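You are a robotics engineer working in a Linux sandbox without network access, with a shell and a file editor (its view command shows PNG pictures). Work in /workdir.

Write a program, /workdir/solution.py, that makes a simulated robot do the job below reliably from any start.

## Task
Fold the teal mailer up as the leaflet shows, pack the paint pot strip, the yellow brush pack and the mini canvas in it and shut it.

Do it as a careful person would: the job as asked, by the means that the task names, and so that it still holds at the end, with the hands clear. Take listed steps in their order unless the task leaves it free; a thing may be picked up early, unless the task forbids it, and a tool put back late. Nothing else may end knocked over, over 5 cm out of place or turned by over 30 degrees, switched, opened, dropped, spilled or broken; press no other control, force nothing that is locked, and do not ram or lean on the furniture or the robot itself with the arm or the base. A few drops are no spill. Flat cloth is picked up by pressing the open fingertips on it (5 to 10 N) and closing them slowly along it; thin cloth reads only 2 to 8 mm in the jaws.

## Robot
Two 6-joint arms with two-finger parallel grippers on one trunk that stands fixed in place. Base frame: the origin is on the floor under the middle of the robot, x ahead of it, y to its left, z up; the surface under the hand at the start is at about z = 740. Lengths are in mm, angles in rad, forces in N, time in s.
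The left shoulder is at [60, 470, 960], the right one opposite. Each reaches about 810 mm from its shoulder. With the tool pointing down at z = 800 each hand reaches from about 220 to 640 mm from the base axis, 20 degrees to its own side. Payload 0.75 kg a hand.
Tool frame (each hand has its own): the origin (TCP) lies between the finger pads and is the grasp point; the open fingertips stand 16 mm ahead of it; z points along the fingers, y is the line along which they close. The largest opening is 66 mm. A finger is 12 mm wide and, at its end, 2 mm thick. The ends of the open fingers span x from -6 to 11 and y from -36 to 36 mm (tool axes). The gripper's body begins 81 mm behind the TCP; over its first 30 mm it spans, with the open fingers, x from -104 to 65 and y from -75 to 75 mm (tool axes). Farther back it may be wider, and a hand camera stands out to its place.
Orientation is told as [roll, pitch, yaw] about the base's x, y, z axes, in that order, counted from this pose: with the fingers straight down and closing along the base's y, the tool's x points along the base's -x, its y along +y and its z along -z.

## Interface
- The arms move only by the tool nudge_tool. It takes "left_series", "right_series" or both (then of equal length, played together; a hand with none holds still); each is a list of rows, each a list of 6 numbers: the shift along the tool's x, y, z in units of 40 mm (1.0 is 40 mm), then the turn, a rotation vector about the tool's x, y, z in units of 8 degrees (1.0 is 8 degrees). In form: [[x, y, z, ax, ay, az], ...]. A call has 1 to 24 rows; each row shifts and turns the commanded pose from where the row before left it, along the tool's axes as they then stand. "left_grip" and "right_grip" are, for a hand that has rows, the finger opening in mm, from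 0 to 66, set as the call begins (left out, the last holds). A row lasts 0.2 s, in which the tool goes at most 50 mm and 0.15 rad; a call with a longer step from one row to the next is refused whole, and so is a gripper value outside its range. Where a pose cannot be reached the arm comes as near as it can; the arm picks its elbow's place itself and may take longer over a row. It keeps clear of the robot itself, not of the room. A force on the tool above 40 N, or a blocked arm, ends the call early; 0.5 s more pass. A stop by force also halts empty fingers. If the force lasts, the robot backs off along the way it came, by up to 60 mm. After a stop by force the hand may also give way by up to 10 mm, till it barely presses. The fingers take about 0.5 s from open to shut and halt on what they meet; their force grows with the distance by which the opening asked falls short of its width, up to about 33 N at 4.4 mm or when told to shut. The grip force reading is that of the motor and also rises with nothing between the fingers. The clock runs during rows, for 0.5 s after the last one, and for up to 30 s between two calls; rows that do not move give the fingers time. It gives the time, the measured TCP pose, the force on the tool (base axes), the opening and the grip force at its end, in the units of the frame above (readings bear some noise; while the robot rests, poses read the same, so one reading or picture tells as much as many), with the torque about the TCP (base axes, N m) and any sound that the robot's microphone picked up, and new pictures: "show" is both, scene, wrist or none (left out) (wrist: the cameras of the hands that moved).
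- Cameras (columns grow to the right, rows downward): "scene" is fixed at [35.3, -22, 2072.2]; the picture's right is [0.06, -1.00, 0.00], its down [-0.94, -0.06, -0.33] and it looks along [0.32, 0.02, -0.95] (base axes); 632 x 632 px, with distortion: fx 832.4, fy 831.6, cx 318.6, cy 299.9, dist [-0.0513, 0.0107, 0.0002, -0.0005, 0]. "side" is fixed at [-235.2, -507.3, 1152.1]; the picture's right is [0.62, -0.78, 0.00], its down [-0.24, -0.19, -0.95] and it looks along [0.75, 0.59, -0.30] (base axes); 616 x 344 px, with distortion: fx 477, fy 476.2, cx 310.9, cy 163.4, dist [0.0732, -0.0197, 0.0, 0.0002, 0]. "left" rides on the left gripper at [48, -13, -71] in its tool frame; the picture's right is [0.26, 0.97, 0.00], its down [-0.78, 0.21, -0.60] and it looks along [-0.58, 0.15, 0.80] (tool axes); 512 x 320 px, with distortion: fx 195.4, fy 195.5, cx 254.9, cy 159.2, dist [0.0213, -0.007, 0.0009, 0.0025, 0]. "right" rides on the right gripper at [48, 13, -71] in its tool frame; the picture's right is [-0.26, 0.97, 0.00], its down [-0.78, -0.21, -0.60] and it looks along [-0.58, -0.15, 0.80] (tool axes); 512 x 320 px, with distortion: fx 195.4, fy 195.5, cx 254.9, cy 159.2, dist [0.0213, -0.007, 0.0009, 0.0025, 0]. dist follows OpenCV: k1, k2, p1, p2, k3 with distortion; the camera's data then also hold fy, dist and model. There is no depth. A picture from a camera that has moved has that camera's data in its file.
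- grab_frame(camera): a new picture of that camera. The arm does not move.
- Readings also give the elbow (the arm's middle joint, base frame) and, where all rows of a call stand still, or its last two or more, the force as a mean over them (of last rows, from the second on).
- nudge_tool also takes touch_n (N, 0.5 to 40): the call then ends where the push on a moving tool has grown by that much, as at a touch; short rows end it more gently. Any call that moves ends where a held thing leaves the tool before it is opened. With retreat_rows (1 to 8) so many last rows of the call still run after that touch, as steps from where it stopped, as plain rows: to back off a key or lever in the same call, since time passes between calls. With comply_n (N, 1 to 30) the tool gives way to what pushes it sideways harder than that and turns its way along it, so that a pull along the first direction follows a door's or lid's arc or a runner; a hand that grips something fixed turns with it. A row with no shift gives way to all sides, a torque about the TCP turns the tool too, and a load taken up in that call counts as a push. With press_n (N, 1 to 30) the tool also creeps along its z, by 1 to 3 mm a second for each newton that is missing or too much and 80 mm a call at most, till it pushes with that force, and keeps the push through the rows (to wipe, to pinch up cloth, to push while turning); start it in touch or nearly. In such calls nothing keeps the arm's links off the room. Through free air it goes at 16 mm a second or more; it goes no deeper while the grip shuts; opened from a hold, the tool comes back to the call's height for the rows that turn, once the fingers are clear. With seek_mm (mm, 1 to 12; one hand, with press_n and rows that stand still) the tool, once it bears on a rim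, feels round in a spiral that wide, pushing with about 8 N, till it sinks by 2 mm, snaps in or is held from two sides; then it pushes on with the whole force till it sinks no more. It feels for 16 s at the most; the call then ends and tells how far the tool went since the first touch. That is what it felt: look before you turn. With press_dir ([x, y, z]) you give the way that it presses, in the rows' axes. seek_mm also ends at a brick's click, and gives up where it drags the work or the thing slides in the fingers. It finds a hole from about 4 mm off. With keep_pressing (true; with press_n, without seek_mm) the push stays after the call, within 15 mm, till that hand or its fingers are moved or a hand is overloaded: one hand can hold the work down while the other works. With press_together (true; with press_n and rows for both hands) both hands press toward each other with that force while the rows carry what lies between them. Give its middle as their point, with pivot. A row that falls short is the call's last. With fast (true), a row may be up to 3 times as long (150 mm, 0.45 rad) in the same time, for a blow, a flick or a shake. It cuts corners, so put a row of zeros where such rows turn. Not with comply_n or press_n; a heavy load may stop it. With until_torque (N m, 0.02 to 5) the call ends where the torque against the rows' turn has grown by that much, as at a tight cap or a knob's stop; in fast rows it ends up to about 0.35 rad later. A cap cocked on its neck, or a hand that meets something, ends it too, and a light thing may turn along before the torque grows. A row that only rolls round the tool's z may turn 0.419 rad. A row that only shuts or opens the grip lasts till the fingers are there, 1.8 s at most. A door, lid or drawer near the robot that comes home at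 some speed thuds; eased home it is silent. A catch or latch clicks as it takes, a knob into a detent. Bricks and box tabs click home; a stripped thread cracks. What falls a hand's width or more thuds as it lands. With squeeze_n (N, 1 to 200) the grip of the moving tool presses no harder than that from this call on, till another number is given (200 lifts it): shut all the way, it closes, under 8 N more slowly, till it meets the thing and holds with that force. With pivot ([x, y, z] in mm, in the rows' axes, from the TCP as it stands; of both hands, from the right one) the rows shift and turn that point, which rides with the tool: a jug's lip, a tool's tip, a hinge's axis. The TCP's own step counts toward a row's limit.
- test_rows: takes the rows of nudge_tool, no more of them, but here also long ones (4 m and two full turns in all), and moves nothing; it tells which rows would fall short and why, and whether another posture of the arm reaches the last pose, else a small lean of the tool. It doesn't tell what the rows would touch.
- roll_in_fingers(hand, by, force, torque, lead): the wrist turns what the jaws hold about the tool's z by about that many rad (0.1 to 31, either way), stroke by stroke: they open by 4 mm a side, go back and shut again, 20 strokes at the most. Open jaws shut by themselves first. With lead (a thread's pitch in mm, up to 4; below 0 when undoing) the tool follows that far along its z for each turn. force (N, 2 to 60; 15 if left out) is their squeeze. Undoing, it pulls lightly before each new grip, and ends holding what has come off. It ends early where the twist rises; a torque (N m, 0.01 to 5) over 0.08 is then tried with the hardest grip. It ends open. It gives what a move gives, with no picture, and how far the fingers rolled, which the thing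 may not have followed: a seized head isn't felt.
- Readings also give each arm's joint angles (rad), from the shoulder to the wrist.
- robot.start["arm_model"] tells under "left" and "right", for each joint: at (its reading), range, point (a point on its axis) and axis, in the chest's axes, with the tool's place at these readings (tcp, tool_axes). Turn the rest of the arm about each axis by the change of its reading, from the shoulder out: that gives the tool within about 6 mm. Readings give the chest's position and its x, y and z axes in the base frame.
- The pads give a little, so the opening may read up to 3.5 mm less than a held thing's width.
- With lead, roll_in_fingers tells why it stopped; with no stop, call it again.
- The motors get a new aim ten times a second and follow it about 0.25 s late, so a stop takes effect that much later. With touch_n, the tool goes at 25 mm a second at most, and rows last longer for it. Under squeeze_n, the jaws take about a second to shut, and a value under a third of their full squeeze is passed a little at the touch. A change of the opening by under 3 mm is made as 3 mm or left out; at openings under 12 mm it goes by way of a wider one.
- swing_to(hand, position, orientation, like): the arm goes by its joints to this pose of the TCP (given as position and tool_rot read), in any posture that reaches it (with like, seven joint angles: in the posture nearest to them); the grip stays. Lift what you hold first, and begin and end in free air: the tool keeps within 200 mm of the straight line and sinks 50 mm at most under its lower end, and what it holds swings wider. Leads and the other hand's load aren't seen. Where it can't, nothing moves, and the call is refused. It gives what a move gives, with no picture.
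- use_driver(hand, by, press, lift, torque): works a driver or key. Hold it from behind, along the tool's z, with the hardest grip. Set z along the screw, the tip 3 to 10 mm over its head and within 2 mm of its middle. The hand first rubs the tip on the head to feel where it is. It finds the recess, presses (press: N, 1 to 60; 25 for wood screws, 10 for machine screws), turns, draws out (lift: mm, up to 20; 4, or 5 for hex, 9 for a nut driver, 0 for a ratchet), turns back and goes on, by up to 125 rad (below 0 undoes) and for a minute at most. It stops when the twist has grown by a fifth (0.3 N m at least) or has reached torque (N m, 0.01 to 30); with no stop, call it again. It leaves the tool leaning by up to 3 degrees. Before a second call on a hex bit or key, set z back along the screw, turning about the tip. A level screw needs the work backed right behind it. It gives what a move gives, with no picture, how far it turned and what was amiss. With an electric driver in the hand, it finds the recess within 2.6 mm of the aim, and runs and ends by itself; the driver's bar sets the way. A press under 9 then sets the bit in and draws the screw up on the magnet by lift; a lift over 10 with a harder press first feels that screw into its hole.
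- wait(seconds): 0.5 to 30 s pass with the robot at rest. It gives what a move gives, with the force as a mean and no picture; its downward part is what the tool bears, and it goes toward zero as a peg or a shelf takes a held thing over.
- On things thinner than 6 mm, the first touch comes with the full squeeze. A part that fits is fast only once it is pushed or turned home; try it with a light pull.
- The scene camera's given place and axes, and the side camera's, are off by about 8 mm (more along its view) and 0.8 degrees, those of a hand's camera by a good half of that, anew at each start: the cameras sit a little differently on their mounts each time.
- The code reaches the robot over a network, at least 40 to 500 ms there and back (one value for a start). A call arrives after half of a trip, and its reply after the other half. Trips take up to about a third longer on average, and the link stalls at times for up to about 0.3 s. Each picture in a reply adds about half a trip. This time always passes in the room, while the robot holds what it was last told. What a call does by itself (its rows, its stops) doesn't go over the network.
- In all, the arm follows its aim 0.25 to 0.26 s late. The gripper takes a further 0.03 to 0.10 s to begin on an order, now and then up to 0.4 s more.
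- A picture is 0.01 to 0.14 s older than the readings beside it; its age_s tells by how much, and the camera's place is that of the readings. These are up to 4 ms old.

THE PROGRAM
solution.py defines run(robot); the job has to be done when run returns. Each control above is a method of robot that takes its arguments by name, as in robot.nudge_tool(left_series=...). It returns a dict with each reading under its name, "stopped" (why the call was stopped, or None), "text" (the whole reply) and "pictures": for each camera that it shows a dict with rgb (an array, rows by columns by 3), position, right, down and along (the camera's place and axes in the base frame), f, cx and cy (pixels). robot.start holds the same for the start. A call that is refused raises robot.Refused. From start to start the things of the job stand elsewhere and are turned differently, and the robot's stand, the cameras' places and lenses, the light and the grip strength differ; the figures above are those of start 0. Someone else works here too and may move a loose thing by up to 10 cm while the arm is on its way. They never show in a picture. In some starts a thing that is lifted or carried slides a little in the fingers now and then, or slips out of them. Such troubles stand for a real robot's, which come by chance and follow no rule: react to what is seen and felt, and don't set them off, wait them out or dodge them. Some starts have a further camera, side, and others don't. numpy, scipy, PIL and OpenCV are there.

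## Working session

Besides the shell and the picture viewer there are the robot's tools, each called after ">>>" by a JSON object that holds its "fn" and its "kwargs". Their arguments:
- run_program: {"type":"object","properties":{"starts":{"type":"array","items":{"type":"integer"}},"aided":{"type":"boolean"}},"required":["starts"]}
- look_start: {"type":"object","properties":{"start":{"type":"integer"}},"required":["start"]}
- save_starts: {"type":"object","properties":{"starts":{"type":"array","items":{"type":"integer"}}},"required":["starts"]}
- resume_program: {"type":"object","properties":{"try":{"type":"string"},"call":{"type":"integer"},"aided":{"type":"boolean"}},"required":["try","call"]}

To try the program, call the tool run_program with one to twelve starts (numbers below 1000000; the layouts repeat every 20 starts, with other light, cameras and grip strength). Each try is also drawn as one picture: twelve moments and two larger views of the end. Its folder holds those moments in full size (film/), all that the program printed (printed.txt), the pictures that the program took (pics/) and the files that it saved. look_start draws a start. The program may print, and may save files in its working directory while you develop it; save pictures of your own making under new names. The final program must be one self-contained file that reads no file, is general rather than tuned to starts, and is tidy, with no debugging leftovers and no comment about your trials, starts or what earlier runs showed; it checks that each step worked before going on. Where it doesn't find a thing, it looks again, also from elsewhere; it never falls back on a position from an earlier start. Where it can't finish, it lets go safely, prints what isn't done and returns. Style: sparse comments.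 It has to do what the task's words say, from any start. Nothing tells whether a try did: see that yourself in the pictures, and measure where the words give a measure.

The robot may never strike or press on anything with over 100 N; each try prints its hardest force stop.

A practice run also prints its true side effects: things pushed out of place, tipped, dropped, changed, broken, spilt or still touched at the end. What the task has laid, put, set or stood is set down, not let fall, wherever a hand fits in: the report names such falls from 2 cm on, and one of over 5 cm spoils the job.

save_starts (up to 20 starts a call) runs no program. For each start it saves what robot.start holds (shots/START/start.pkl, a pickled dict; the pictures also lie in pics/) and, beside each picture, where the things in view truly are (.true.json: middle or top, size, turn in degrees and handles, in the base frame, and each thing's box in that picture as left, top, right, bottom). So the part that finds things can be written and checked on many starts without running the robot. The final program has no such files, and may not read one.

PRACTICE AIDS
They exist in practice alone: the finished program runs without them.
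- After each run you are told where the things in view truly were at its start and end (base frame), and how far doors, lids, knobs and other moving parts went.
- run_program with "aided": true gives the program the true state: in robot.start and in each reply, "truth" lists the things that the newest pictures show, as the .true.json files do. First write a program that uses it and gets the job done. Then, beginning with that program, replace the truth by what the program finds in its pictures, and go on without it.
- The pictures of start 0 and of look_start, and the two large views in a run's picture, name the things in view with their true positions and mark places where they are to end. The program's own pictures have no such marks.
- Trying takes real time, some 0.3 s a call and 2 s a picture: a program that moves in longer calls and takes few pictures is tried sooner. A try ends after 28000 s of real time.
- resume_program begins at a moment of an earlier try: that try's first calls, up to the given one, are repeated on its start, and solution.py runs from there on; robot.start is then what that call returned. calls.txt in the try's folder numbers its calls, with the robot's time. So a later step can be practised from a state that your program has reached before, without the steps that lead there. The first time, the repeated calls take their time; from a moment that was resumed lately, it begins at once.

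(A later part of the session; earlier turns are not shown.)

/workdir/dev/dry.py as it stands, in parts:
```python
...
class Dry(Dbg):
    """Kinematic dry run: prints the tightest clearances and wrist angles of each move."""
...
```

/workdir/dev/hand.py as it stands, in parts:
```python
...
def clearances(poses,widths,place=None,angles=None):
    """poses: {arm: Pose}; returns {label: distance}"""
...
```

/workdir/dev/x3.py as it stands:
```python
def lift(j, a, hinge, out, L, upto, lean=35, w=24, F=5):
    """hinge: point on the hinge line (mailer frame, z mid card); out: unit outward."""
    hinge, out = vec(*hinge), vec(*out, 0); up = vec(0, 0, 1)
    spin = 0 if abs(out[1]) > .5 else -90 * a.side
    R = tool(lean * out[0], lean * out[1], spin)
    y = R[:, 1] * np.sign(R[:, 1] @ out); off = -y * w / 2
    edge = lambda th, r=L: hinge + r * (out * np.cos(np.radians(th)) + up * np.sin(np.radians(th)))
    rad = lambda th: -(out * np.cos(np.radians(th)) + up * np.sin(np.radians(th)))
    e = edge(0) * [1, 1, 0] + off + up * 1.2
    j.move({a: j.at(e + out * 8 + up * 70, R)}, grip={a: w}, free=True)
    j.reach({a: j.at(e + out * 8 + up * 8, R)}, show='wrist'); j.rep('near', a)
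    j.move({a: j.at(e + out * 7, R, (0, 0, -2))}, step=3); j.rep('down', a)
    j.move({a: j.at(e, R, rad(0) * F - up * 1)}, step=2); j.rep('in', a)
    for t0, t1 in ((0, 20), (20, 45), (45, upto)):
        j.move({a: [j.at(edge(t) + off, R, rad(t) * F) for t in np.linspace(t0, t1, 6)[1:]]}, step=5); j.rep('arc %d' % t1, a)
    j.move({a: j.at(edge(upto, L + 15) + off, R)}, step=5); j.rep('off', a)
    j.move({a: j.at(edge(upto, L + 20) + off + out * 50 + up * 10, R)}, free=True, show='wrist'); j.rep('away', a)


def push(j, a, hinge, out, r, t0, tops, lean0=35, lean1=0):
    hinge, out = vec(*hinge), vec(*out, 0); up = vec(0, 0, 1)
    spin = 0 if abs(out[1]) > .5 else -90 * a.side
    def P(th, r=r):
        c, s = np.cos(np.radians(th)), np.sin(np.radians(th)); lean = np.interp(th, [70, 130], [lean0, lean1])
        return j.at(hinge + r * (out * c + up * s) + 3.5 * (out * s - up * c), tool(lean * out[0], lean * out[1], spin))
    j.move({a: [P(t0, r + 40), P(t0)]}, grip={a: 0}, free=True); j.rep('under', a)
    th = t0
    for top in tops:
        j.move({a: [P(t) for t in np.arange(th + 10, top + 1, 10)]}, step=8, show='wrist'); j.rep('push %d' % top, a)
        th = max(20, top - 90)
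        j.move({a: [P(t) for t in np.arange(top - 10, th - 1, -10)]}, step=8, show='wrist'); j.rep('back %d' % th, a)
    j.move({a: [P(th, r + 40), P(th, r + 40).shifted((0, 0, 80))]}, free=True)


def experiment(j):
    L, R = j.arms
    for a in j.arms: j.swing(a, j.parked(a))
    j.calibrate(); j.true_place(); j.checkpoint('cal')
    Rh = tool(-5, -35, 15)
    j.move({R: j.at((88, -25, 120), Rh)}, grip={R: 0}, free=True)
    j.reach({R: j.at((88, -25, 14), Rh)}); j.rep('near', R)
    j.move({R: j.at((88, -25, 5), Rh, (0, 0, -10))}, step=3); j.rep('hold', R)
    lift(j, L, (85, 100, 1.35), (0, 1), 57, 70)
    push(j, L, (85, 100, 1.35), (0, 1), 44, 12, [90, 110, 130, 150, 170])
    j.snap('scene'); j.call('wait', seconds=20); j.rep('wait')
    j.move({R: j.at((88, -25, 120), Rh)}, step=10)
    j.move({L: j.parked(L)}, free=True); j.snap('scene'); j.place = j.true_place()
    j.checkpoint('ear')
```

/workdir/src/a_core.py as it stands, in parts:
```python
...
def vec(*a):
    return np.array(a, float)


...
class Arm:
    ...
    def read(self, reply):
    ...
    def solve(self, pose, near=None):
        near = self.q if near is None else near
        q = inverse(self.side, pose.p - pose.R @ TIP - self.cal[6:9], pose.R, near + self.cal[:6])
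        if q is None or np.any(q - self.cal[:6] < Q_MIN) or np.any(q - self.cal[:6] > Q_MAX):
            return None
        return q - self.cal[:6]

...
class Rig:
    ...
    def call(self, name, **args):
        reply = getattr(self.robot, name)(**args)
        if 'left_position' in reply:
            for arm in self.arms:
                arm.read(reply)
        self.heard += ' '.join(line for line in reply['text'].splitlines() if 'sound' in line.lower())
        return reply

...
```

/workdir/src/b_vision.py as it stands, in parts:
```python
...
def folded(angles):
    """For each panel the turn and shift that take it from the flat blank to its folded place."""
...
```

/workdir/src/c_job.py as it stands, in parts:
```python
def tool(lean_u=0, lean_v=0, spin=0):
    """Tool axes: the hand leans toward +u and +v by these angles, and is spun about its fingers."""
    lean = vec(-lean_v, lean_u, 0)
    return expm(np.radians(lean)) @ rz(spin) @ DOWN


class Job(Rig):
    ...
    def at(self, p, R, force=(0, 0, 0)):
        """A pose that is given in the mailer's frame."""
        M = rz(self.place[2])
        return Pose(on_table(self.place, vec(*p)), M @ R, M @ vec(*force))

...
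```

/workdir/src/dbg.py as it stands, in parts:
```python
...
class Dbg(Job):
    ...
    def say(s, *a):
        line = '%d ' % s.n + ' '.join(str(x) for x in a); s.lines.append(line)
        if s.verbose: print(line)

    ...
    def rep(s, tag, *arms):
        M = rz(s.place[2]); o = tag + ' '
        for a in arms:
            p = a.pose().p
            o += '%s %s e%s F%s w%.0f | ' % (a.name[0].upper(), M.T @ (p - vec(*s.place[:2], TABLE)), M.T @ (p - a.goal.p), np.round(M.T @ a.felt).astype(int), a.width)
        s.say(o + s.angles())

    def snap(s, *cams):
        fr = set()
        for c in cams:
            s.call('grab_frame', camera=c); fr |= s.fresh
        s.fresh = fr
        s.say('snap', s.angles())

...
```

```bash
cd /workdir; tail -2 runs/010_start16/calls.txt; python3 - <<'EOF'
s=open('dev/x3.py').read()
p=s[s.index('def push'):s.index('def experiment')]
p=p.replace("j.rep('push %d' % top, a)","hi = j.T['left back ear']['now']").replace("th = max(20, top - 90)","th = max(20, top - 100)").replace("j.rep('back %d' % th, a)","j.say('top', hi, 'rest', j.T['left back ear']['now'], 'F', f)").replace("hi = j","f = a.felt; hi = j").replace(", step=8, show='wrist'); f =",", step=8, hold=hold); f =").replace("lean1=0)","lean1=5, hold=1)").replace(", show='wrist'","")
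open('dev/x5.py','w').write(p+'''
def experiment(j):
    L, R = j.arms
    j.snap('left')
    push(j, L, (85, 100, 1.35), (0, 1), 44, 20, [90, 90])
    push(j, L, (85, 100, 1.35), (0, 1), 44, 20, [90], hold=40)
    j.call('wait', seconds=20); j.rep('wait')
    push(j, L, (85, 100, 1.35), (0, 1), 44, 20, [110, 130, 130, 150, 160, 170])
    j.snap('scene'); j.call('wait', seconds=20); j.rep('wait'); j.call('wait', seconds=30); j.rep('wait')
''')
EOF
dev/mk x5 runs/010_start16/state_ear.txt
```

```text
122 219.7 s nudge_tool
123 221.0 s nudge_tool
```

>>> {"fn": "resume_program", "kwargs": {"try": "010_start16", "call": 123, "aided": true}}

```text
start 16: the program ran to its end; ended at 366 s after 30 calls; force stops 0; side effects: kit box back is still touched; picture: runs/011_start16/film.png
truly, at the start (base frame, mm): teal mailer middle [350.0, -20.0, 741.0], turned -93.0 degrees; paint pot strip middle [442.0, 382.0, 749.0], turned 10.0 degrees; teal mailer inside top [354.0, -20.0, 743.0], turned -93.0 degrees; yellow brush pack middle [593.0, -249.0, 748.0], turned 50.0 degrees; mini canvas middle [454.0, -358.0, 748.0], turned 92.0 degrees; teal mailer left wall top middle [360.0, 146.0, 741.0], turned to 0.0 degrees (shut 90.0, open 0.0); teal mailer left inner wall middle [362.0, 178.0, 741.0], turned to 0.0 degrees (shut 90.0, open 0.0); teal mailer left outer wall middle [358.0, 113.0, 741.0], turned to 0.0 degrees (shut 90.0, open 0.0); teal mailer left back ear middle [447.0, 102.0, 741.0], turned to 0.0 degrees (shut 90.0, open 0.0); teal mailer left front ear middle [268.0, 112.0, 741.0], turned to -0.0 degrees (shut 90.0, open 0.0); teal mailer left lid wing middle [538.0, 83.0, 741.0], turned to 0.0 degrees (shut 90.0, open 0.0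); teal mailer back wall middle [441.0, -25.0, 741.0], turned to -0.0 degrees (shut 90.0, open 0.0); teal mailer right wall top middle [341.0, -185.0, 741.0], turned to 0.0 degrees (shut 90.0, open 0.0); teal mailer right inner wall middle [339.0, -218.0, 741.0], turned to 0.0 degrees (shut 90.0, open 0.0); teal mailer right outer wall middle [343.0, -153.0, 741.0], turned to 0.0 degrees (shut 90.0, open 0.0); teal mailer right back ear middle [433.0, -152.0, 741.0], turned to 0.0 degrees (shut 90.0, open 0.0)
truly, at the end (base frame, mm): teal mailer middle [352.0, -19.0, 742.0], turned -93.0 degrees; paint pot strip middle [442.0, 382.0, 749.0], turned 10.0 degrees; teal mailer inside top [356.0, -19.0, 743.0], turned -93.0 degrees; yellow brush pack middle [593.0, -249.0, 748.0], turned 50.0 degrees; mini canvas middle [454.0, -358.0, 748.0], turned 92.0 degrees; teal mailer back wall middle [443.0, -24.0, 741.0], turned to 0.0 degrees (shut 90.0, open 0.0); teal mailer right back ear middle [434.0, -151.0, 742.0], turned to 0.2 degrees (shut 90.0, open 0.0); teal mailer lid middle [532.0, -29.0, 741.0], turned to 0.0 degrees (shut 90.0, open 0.0); teal mailer right lid wing middle [527.0, -143.0, 742.0], turned to 0.1 degrees (shut 90.0, open 0.0); teal mailer right outer wall middle [344.0, -151.0, 742.0], turned to 0.0 degrees (shut 90.0, open 0.0); teal mailer left back ear middle [447.0, 74.0, 769.0], turned to 92.9 degrees (shut 90.0, open 0.0); teal mailer right wall top middle [342.0, -184.0, 742.0], turned to -0.0 degrees (shut 90.0, open 0.0); teal mailer left lid wing middle [540.0, 84.0, 742.0], turned to 0.1 degrees (shut 90.0, open 0.0); teal mailer tuck flap middle [618.0, -34.0, 742.0], turned to -0.0 degrees (shut 90.0, open 0.0); teal mailer front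 wall middle [261.0, -13.0, 742.0], turned to -0.0 degrees (shut 90.0, open 0.0); teal mailer right inner wall middle [340.0, -216.0, 742.0], turned to -0.0 degrees (shut 90.0, open 0.0)
truly, parts that move: teal mailer left wall top turns from 90 (shut) to 0 (open) degrees: 0 at the start, 0 to 0 on the way, -0 at the end; teal mailer left inner wall turns from 90 (shut) to 0 (open) degrees: 0 at the start, 0 to 0 on the way, -0 at the end; teal mailer left outer wall turns from 90 (shut) to 0 (open) degrees: 0 at the start, 0 to 0 on the way, 0 at the end; teal mailer left back ear turns from 90 (shut) to 0 (open) degrees: 0 at the start, 0 to 172 on the way, 92.9 at the end; teal mailer left front ear turns from 90 (shut) to 0 (open) degrees: -0 at the start, -0 to -0 on the way, -0 at the end; teal mailer left lid wing turns from 90 (shut) to 0 (open) degrees: 0 at the start, 0 to 0.1 on the way, 0.1 at the end; teal mailer back wall turns from 90 (shut) to 0 (open) degrees: -0 at the start, -0 to -0 on the way, 0 at the end; teal mailer right wall top turns from 90 (shut) to 0 (open) degrees: 0 at the start, 0 to 0 on the way, -0 at the end
124 snap box [0.5 1.  0.2] t0 z1 lbe=36
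125 under L [ 83.7 142.   12.7] e[-1.3 -0.6 -0.4] F[-4  3  2] w0 | box [0.5 1.  0.2] t0 z1 lbe=39
127 top 88.0 rest 43.6 F [-4.5  5.2  1.3]
129 top 87.3 rest 45.6 F [-4.5  4.3  1.4]
131 under L [ 84.1 141.4  13.9] e[-0.9 -1.2  0.8] F[-4  3  2] w0 | box [0.5 1.  0.2] t0 z1 lbe=46
134 top 88.5 rest 50.1 F [-3.4  3.8  1.2]
136 wait box [0.5 1.  0.2] t0 z1 lbe=50
137 under L [ 84.6 142.6  13.1] e[-0.4  0.   0. ] F[-4  4  2] w0 | box [1.5 1.  0.2] t0 z1 lbe=50
139 top 108.0 rest 55.6 F [-4.9  6.   1.1]
141 top 129.8 rest 66.6 F [-4.7  6.6  2.5]
143 top 130.2 rest 69.7 F [-5.1  6.9  1.9]
145 top 151.7 rest 78.6 F [-5.5  7.7  1.5]
147 top 162.3 rest 85.9 F [-4.3  6.8  2.2]
149 top 172.0 rest 92.9 F [-5.6  7.5  3. ]
151 snap box [1.5 1.  0.2] t0 z1 lbe=93
152 wait box [1.5 1.  0.2] t0 z1 lbe=93
153 wait box [1.5 1.  0.2] t0 z1 lbe=93
```

```bash
cd /workdir; cat > dev/scan.py <<'EOF'
import sys
sys.argv=sys.argv[:1]; __name__='scan'
exec(open('/workdir/dev/dry.py').read())
def margin(a,pose):
    q=a.solve(pose,vec(.7,.4,1.6,0,.9,0))
    if q is None: return None
    if q[4]<0: q=a.solve(pose,np.r_[q[:3],q[3]-np.pi*np.sign(q[3]),-q[4],q[5]-np.pi*np.sign(q[5])])
    return None if q is None else np.degrees(q)
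def evalp(j,a,pose,w,angles,other=None,touch=()):
    poses={a:pose};W={a:w}
    if other: o=j.right if a is j.left else j.left; poses[o]=other[0];W[o]=other[1]
    C=clearances(poses,W,j.place,angles); me=a.name[0].upper()+'.'; out={}
    for n,d in C.items():
        if me not in n: continue
        if n.startswith(me+'f') and (n.endswith('table') or n.split('/')[1] in touch):
            if d<-3: out[n]=d
            continue
        out[n]=d
    return sorted((d,n) for n,d in out.items())
def scan(j,a,tip,w,angles,other=None,touch=(),lu=range(-45,46,15),lv=range(-15,76,15),sp=range(-180,180,30),top=4,cap=30):
    res=[];s=a.side
    for u in lu:
        for v in lv:
            for k in sp:
                pose=j.at(tip,tool(u,v*s,k*s)); q=margin(a,pose)
                if q is None or q[4]<18 or q[2]<35 or abs(q[5])>160 or abs(q[3])>150: continue
                c=evalp(j,a,pose,w,angles,other,touch); res.append((min(c[0][0],cap)-.02*np.hypot(u,v),(u,v,k),c[:2],q))
    res.sort(key=lambda r:-r[0])
    for r in res[:top]: print('  ',r[1],' '.join('%s %.0f'%(n,d) for d,n in r[2]),'q',np.round(r[3]).astype(int))
def show(j,a,tip,o,w,angles,other=None,touch=(),tag=''):
    pose=j.at(tip,tool(o[0],o[1]*a.side,o[2]*a.side)); q=margin(a,pose)
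    print(tag,np.round(tip),o,' '.join('%s %.0f'%(n,d) for d,n in evalp(j,a,pose,w,angles,other,touch)[:3]),'q',None if q is None else np.round(q).astype(int))
def onpanel(name,angles,u,v,z):
    R,t=folded(angles)[name]; return R@vec(u,v,z)+t
EOF
cat > /tmp/s1.py <<'EOF'
exec(open('/workdir/dev/scan.py').read())
j=Dry((325,0,0));L,R=j.arms
for th,wing in ((45,38),(70,38),(95,38),(130,38),(162,20)):
    A={'back wall':th,'lid':5,'left lid wing':wing}
    tip=onpanel('back wall',A,112,75,-10 if th<90 else -5); print(th,tip)
    scan(j,L,tip,0,A,touch=('back wall',),top=3)
print('holder')
for th in (95,110,125,140):
    A={'back wall':th,'lid':10,'left lid wing':38}; print(th)
    scan(j,R,vec(-30,-75,6),0,A,touch=('base','right outer wall','front wall'),top=3,cap=60)
EOF
time python3 /tmp/s1.py
```

```text
45 [105.2  75.   29. ]
   (-45, 0, -90) L.f+1/lid 1 L.f+1/left lid wing 5 q [ 61  43  94 -69  42  25]
   (-45, 0, 90) L.f-1/lid 1 L.f-1/left lid wing 6 q [  61   42   95  -70   41 -154]
   (-45, 0, 0) L.f+1/lid -2 L.f-1/lid -2 q [ 61  42  94 -69  41 115]
70 [89.4 75.  44.9]
   (45, 45, -90) L.f-1/lid 8 L.f+1/lid 9 q [ 28  65  55  59  90 -79]
   (45, 45, 90) L.f+1/lid 8 L.f-1/lid 8 q [ 28  65  56  59  90 100]
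   (45, 60, -90) L.f+1/lid 8 L.f-1/lid 8 q [ 26  66  63  71  89 -93]
95 [63.4 75.  52.2]
   (45, 15, 90) L.f+1/lid 6 L.f-1/lid 8 q [ 36  68  38  38 103 125]
   (45, 30, -90) L.f-1/lid 6 L.f+1/lid 7 q [ 32  61  55  48  92 -68]
   (45, 30, 90) L.f+1/lid 6 L.f-1/lid 7 q [ 32  61  56  48  92 111]
130 [33.9 75.  44.1]
   (30, 0, -90) L.f-1/lid 7 L.f+1/lid 9 q [ 44  58  51  20  93 -49]
   (30, 0, 90) L.f+1/lid 7 L.f-1/lid 9 q [ 44  57  53  20  92 131]
   (15, 0, -90) L.f-1/lid 7 L.f-1/left lid wing 9 q [ 48  47  68  12  75 -46]
162 [15.4 75.  23. ]
   (0, 0, -90) L.f-1/lid 7 L.f+1/lid 9 q [ 55  40  84   0  55 -35]
   (0, 0, 90) L.f+1/lid 7 L.f-1/lid 9 q [ 54  40  86   0  55 144]
   (45, 0, -180) L.f+1/lid 8 L.f-1/lid 8 q [  42   69   40   30  105 -139]
holder
95
   (-15, 0, -90) R.rail/stand 19 R.rail/right lid wing 21 q [ 66  36  99 -21  40  -8]
   (-15, -15, -90) R.rail/stand 18 R.rail/lid 20 q [ 68  44  84 -22  62  -9]
   (-30, 0, 30) R.rail/stand 15 R.d405/right lid wing 17 q [ 72  36 105 -48  40 140]
110
   (-30, 30, 30) R.wrist/stand 13 R.rail/lid 16 q [  65   32  126 -143   23 -124]
   (-30, 30, 60) R.rail/stand 3 R.rail/right lid wing 8 q [  65   32  127 -143   23  -94]
   (0, 45, -30) R.d405/right lid wing 2 R.mount/right lid wing 2 q [ 46  34 122 110  32 -87]
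125
   (0, 60, -60) R.rail/right inner wall 2 R.cam/table 3 q [  42   41  125  124   51 -136]
   (-30, 30, 0) R.d405/right lid wing 2 R.rail/tuck flap 5 q [  65   32  126 -143   23 -155]
   (-30, 15, 0) R.wrist/tuck flap -0 R.rail/tuck flap 6 q [ 69  32 117 -77  23 140]
140
   (-15, 60, -60) R.cam/table -6 R.f-1/right lid wing -2 q [  48   41  131  150   55 -159]
   (-45, 15, -30) R.wrist/stand -9 R.wrist/tuck flap -7 q [ 76  37 118 -96  39 133]
   (30, 0, 0) R.f+1/lid -9 R.f-1/lid -9 q [49 52 71 23 78 40]
real	0m28.814s
user	0m28.729s
sys	0m0.096s
```

```bash
cd /workdir; ls; ls src dev runs; cat src/a_core.py
```

```text
dev
pics
runs
shots
solution.py
src
start0
tmp
dev:
base0.py
base1.py
dry.py
e1.py
e2.py
e3.py
e4.py
e5.py
hand.py
kin0.py
mk
mont.py
scan.py
vis0.py
x1.py
x2.py
x3.py
x4.py
x5.py

runs:
002_start16
003_start16
004_start16
005_start16
006_start13
006_start16
006_start5
006_start7
007_start16
007_start7
008_start16
008_start3
008_start7
009_start16
010_start16
011_start16

src:
a_core.py
b_vision.py
c_job.py
dbg.py
import cv2
import numpy as np
from scipy.optimize import least_squares
from scipy.spatial.transform import Rotation

TABLE = 740.0
DOWN = np.diag([-1.0, 1.0, -1.0])
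TIP = np.array([2.5, 0.0, 16.0])
UPPER, CRANK, FORE, HAND = 300.0, 59.55, 300.0, 199.7
Q_MIN = np.array([-3.0, -1.78, 0.3, -3.0, -1.8, -3.0])
Q_MAX = np.array([3.0, 1.2, 3.05, 3.0, 2.15, 3.0])
STIFFNESS = np.array([120.0, 265.0, 230.0, 100.0, 120.0, 40.0]) * 1000
SAG, SAG_AT_REST = np.array([0, -0.16, -0.15, -0.67, -0.43, 0]), np.array([0, -0.12, -0.28, 0, 0.08, 0])
FRICTION, FRICTION_PER_LOAD = np.array([0.25, 0.23, 0.4, 0.07, 0.04, 0.25]), np.array([0, 0.08, 0, 0.27, 0.3, 0])
CAL_SIGMA = np.r_[np.radians([2, 1.5, 1.5, 3, 3, 3]), [9.0] * 3, [7.0] * 3, np.radians([0.7] * 3)]


class Failed(Exception):
    pass


def vec(*a):
    return np.array(a, float)


def norm(v):
    return float(np.linalg.norm(v))


def unit(v):
    return np.asarray(v, float) / (norm(v) + 1e-12)


def expm(w):
    return cv2.Rodrigues(np.asarray(w, float))[0]


def logm(R):
    return Rotation.from_matrix(R).as_rotvec()


def turn(axis, rad):
    c, s = np.cos(rad), np.sin(rad)
    if axis == 0:
        return np.array([[1, 0, 0], [0, c, -s], [0, s, c]])
    if axis == 1:
        return np.array([[c, 0, s], [0, 1, 0], [-s, 0, c]])
    return np.array([[c, -s, 0], [s, c, 0], [0, 0, 1]])


def rx(deg):
    return turn(0, np.radians(deg))


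def ry(deg):
    return turn(1, np.radians(deg))


def rz(deg):
    return turn(2, np.radians(deg))


def chain(side, q):
    """TCP, tool axes, and a point and direction of each joint axis."""
    shoulder = vec(60, 470 * side, 960)
    A = turn(2, -side * q[0])
    B = A @ turn(1, q[1])
    C = B @ turn(1, q[2])
    D = C @ turn(2, -side * q[3])
    E = D @ turn(1, q[4])
    R = E @ turn(2, -side * q[5])
    elbow = shoulder + B @ vec(CRANK, 0, UPPER)
    wrist = elbow + C[:, 2] * FORE
    points = np.array([shoulder, shoulder, elbow, wrist, wrist, wrist])
    axes = np.array([-side * A[:, 2], A[:, 1], B[:, 1], -side * C[:, 2], D[:, 1], -side * E[:, 2]])
    return wrist + R[:, 2] * HAND, R, points, axes


def gravity_load(R, points, axes):
    """Torque of the links' weight about each joint, N m."""
    hand = 64 * R[:, 2]
    fore = hand + 1.03 * (points[3] - points[2])
    upper = fore + 1.66 * (points[2] - points[1])
    return np.sum(np.cross([upper, upper, fore, hand, hand, hand], [0, 0, -0.00981]) * axes, 1)


def inverse(side, p, R, near):
    """Joint angles for a TCP pose, or None beyond reach."""
    w = p - R[:, 2] * HAND - vec(60, 470 * side, 960)
    upper, crank = np.hypot(UPPER, CRANK), np.arctan2(CRANK, UPPER)
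    c = (w @ w - upper ** 2 - FORE ** 2) / (2 * upper * FORE)
    if abs(c) > 1:
        return None
    bend = np.arccos(c)
    q0 = -side * np.arctan2(w[1], w[0])
    q1 = np.arctan2(np.hypot(w[0], w[1]), w[2]) - np.arctan2(FORE * np.sin(bend), upper + FORE * c) - crank
    N = (turn(2, -side * q0) @ turn(1, q1 + bend + crank)).T @ R
    options = [vec(q0, q1, bend + crank, -side * np.arctan2(f * N[1, 2], f * N[0, 2]),
                   f * np.arccos(np.clip(N[2, 2], -1, 1)), -side * np.arctan2(f * N[2, 1], -f * N[2, 0]))
               for f in (1, -1)]
    for q in options:
        q[[3, 5]] = near[[3, 5]] + (q[[3, 5]] - near[[3, 5]] + np.pi) % (2 * np.pi) - np.pi
    return min(options, key=lambda q: np.abs(q - near).sum())


class Pose:
    """Place of the fingertips' middle, tool axes, and the force that the tips are to exert."""

    def __init__(self, p, R, force=(0, 0, 0)):
        self.p, self.R, self.force = vec(*p), R, vec(*force)

    def shifted(self, d):
        return Pose(self.p + d, self.R, self.force)

    def pushing(self, force):
        return Pose(self.p, self.R, force)

    def toward(self, other, t):
        return Pose(self.p + (other.p - self.p) * t, self.R @ expm(logm(self.R.T @ other.R) * t),
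                    self.force + (other.force - self.force) * t)


class Arm:
    """One arm, with its calibration (joint zeros, shoulder shift, camera mount) and its friction."""

    def __init__(self, name, start):
        self.name, self.side = name, 1 if name == 'left' else -1
        self.cal = np.zeros(15)
        self.lag = np.zeros((2, 6))
        self.read(start)
        p, R = chain(self.side, self.q)[:2]
        picture = start['pictures'][name]
        self.mount = R.T @ (picture['position'] - p), R.T @ camera_axes(picture)
        self.restart(self.q)

    def read(self, reply):
        self.joints = np.array(reply[self.name + '_joint angles'])
        R = Rotation.from_euler('xyz', reply[self.name + '_tool_rot']).as_matrix() @ DOWN
        coarse = np.delete(self.joints, 2)
        q = inverse(self.side, vec(*reply[self.name + '_position']), R, coarse)
        self.q = q if q is not None and np.abs(q - coarse).max() < 0.01 else coarse
        self.width = reply[self.name + '_width']
        self.felt = vec(*reply.get(self.name + '_mean force', reply[self.name + '_contact_force']))

    def restart(self, command):
        self.command, self.aim, self.way = command, self.q, np.zeros(6)
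        self.goal = self.pose()

    def pose(self, q=None, cal=None):
        cal = self.cal if cal is None else cal
        p, R = chain(self.side, (self.q if q is None else q) + cal[:6])[:2]
        return Pose(p + cal[6:9] + R @ TIP, R)

    def solve(self, pose, near=None):
        near = self.q if near is None else near
        q = inverse(self.side, pose.p - pose.R @ TIP - self.cal[6:9], pose.R, near + self.cal[:6])
        if q is None or np.any(q - self.cal[:6] < Q_MIN) or np.any(q - self.cal[:6] > Q_MAX):
            return None
        return q - self.cal[:6]

    def camera_pose(self, q, cal=None):
        cal = self.cal if cal is None else cal
        tool = self.pose(q, cal)
        return tool.p + tool.R @ (self.mount[0] + cal[9:12] - TIP), tool.R @ expm(cal[12:]) @ self.mount[1]

    def joints_of(self, picture):
        R = camera_axes(picture) @ self.mount[1].T
        q = inverse(self.side, picture['position'] - R @ self.mount[0], R, self.q)
        return self.q if q is None else q

    def row_to(self, pose, near):
        """The row that leads to a pose, with the joints' friction and give allowed for."""
        q = self.solve(pose, near)
        if q is None:
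            raise Failed('a pose is out of the %s arm\'s reach' % self.name)
        p, R, points, axes = chain(self.side, q)
        aim = q + np.cross(axes, p + R @ TIP - points) @ pose.force / STIFFNESS
        moved = np.abs(aim - self.aim) > 4e-4
        self.way = np.where(moved, np.sign(aim - self.aim), self.way)
        self.aim = np.where(moved, aim, self.aim)
        load = gravity_load(R, points, axes)
        lag = SAG * load + SAG_AT_REST + self.way * (FRICTION + FRICTION_PER_LOAD * np.abs(load))
        command = aim + np.radians(lag) + np.where(self.way > 0, self.lag[1], self.lag[0]) * np.abs(self.way)
        p0, R0 = chain(self.side, self.command)[:2]
        p1, R1 = chain(self.side, command)[:2]
        self.command = command
        return q, np.r_[R0.T @ (p1 - p0) / 40, logm(R0.T @ R1) / np.radians(8)].tolist()

    def learn(self):
        """After a free move: what is left of the error is friction."""
        error = np.clip(self.aim - self.q, -0.006, 0.006)
        for k, way in enumerate((-1, 1)):
            self.lag[k] = np.clip(self.lag[k] + error * np.where(self.way == way, 0.35, 0.15), -0.025, 0.025)
        self.aim = np.where(error * self.way < -2e-3, self.q, self.aim)


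def camera_axes(picture):
    u, _, vt = np.linalg.svd(np.array([picture['right'], picture['down'], picture['along']]).T)
    return u @ vt


class Rig:
    """Moves both arms along paths that are given in true space."""

    def __init__(self, robot):
        self.robot = robot
        self.left, self.right = Arm('left', robot.start), Arm('right', robot.start)
        self.arms = self.left, self.right
        self.heard = ''

    def call(self, name, **args):
        reply = getattr(self.robot, name)(**args)
        if 'left_position' in reply:
            for arm in self.arms:
                arm.read(reply)
        self.heard += ' '.join(line for line in reply['text'].splitlines() if 'sound' in line.lower())
        return reply

    def swing(self, arm, pose):
        """Sets the command outright, so that it is known exactly."""
        q = arm.q if pose is None else arm.solve(pose)
        p, R = chain(arm.side, q)[:2]
        self.call('swing_to', hand=arm.name, position=p.tolist(), like=np.insert(q, 2, 0).tolist(),
                  orientation=Rotation.from_matrix(R @ DOWN).as_euler('xyz').tolist())
        arm.restart(q)

    def move(self, paths, step=25.0, grip=None, free=False, hold=1, **args):
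        """Plays the paths (lists of poses) together. Returns the last reply."""
        paths = {arm: [arm.goal] + (path if isinstance(path, list) else [path]) for arm, path in paths.items()}
        poses = {arm: [] for arm in paths}
        for k in range(1, max(map(len, paths.values()))):
            legs = {arm: (path[min(k - 1, len(path) - 1)], path[min(k, len(path) - 1)]) for arm, path in paths.items()}
            n = int(np.ceil(max(max(1, norm(b.p - a.p) / step, norm(b.force - a.force) / 5,
                                    norm(logm(a.R.T @ b.R)) / min(0.1, step * 0.012)) for a, b in legs.values())))
            for arm, (a, b) in legs.items():
                poses[arm] += [a.toward(b, (i + 1) / n) for i in range(n)]
        for arm in paths:
            q = arm.q
            for pose in poses[arm]:
                q = arm.solve(pose, q)
                if q is None:
                    raise Failed('a pose is out of the %s arm\'s reach' % arm.name)
            poses[arm] += poses[arm][-1:] * hold
        for arm, opening in (grip or {}).items():
            args[arm.name + '_grip'] = float(opening)
        show = args.pop('show', None)
        total = len(poses[arm])
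        for first in range(0, total, 24):
            rows = {}
            for arm in paths:
                q, rows[arm.name + '_series'] = arm.q, []
                for arm.goal in poses[arm][first:first + 24]:
                    q, row = arm.row_to(arm.goal, q)
                    rows[arm.name + '_series'].append(row)
            if show and first + 24 >= total:
                rows['show'] = show
            reply = self.call('nudge_tool', **rows, **args)
            if reply['stopped']:
                for arm in paths:
                    arm.restart(arm.q)
                return reply
        for arm in paths:
            if free is True or free is arm:
                arm.learn()
        return reply

    def reach(self, paths, tolerance=1.6, **args):
        """A move through free air that is corrected until the tips are in place."""
        reply = self.move(paths, free=True, **args)
        for _ in range(3):
            off = {arm: arm.goal for arm in paths if norm(arm.goal.p - arm.pose().p) > tolerance}
            if not off or reply['stopped']:
                break
            reply = self.move(off, free=True)
        return reply
```

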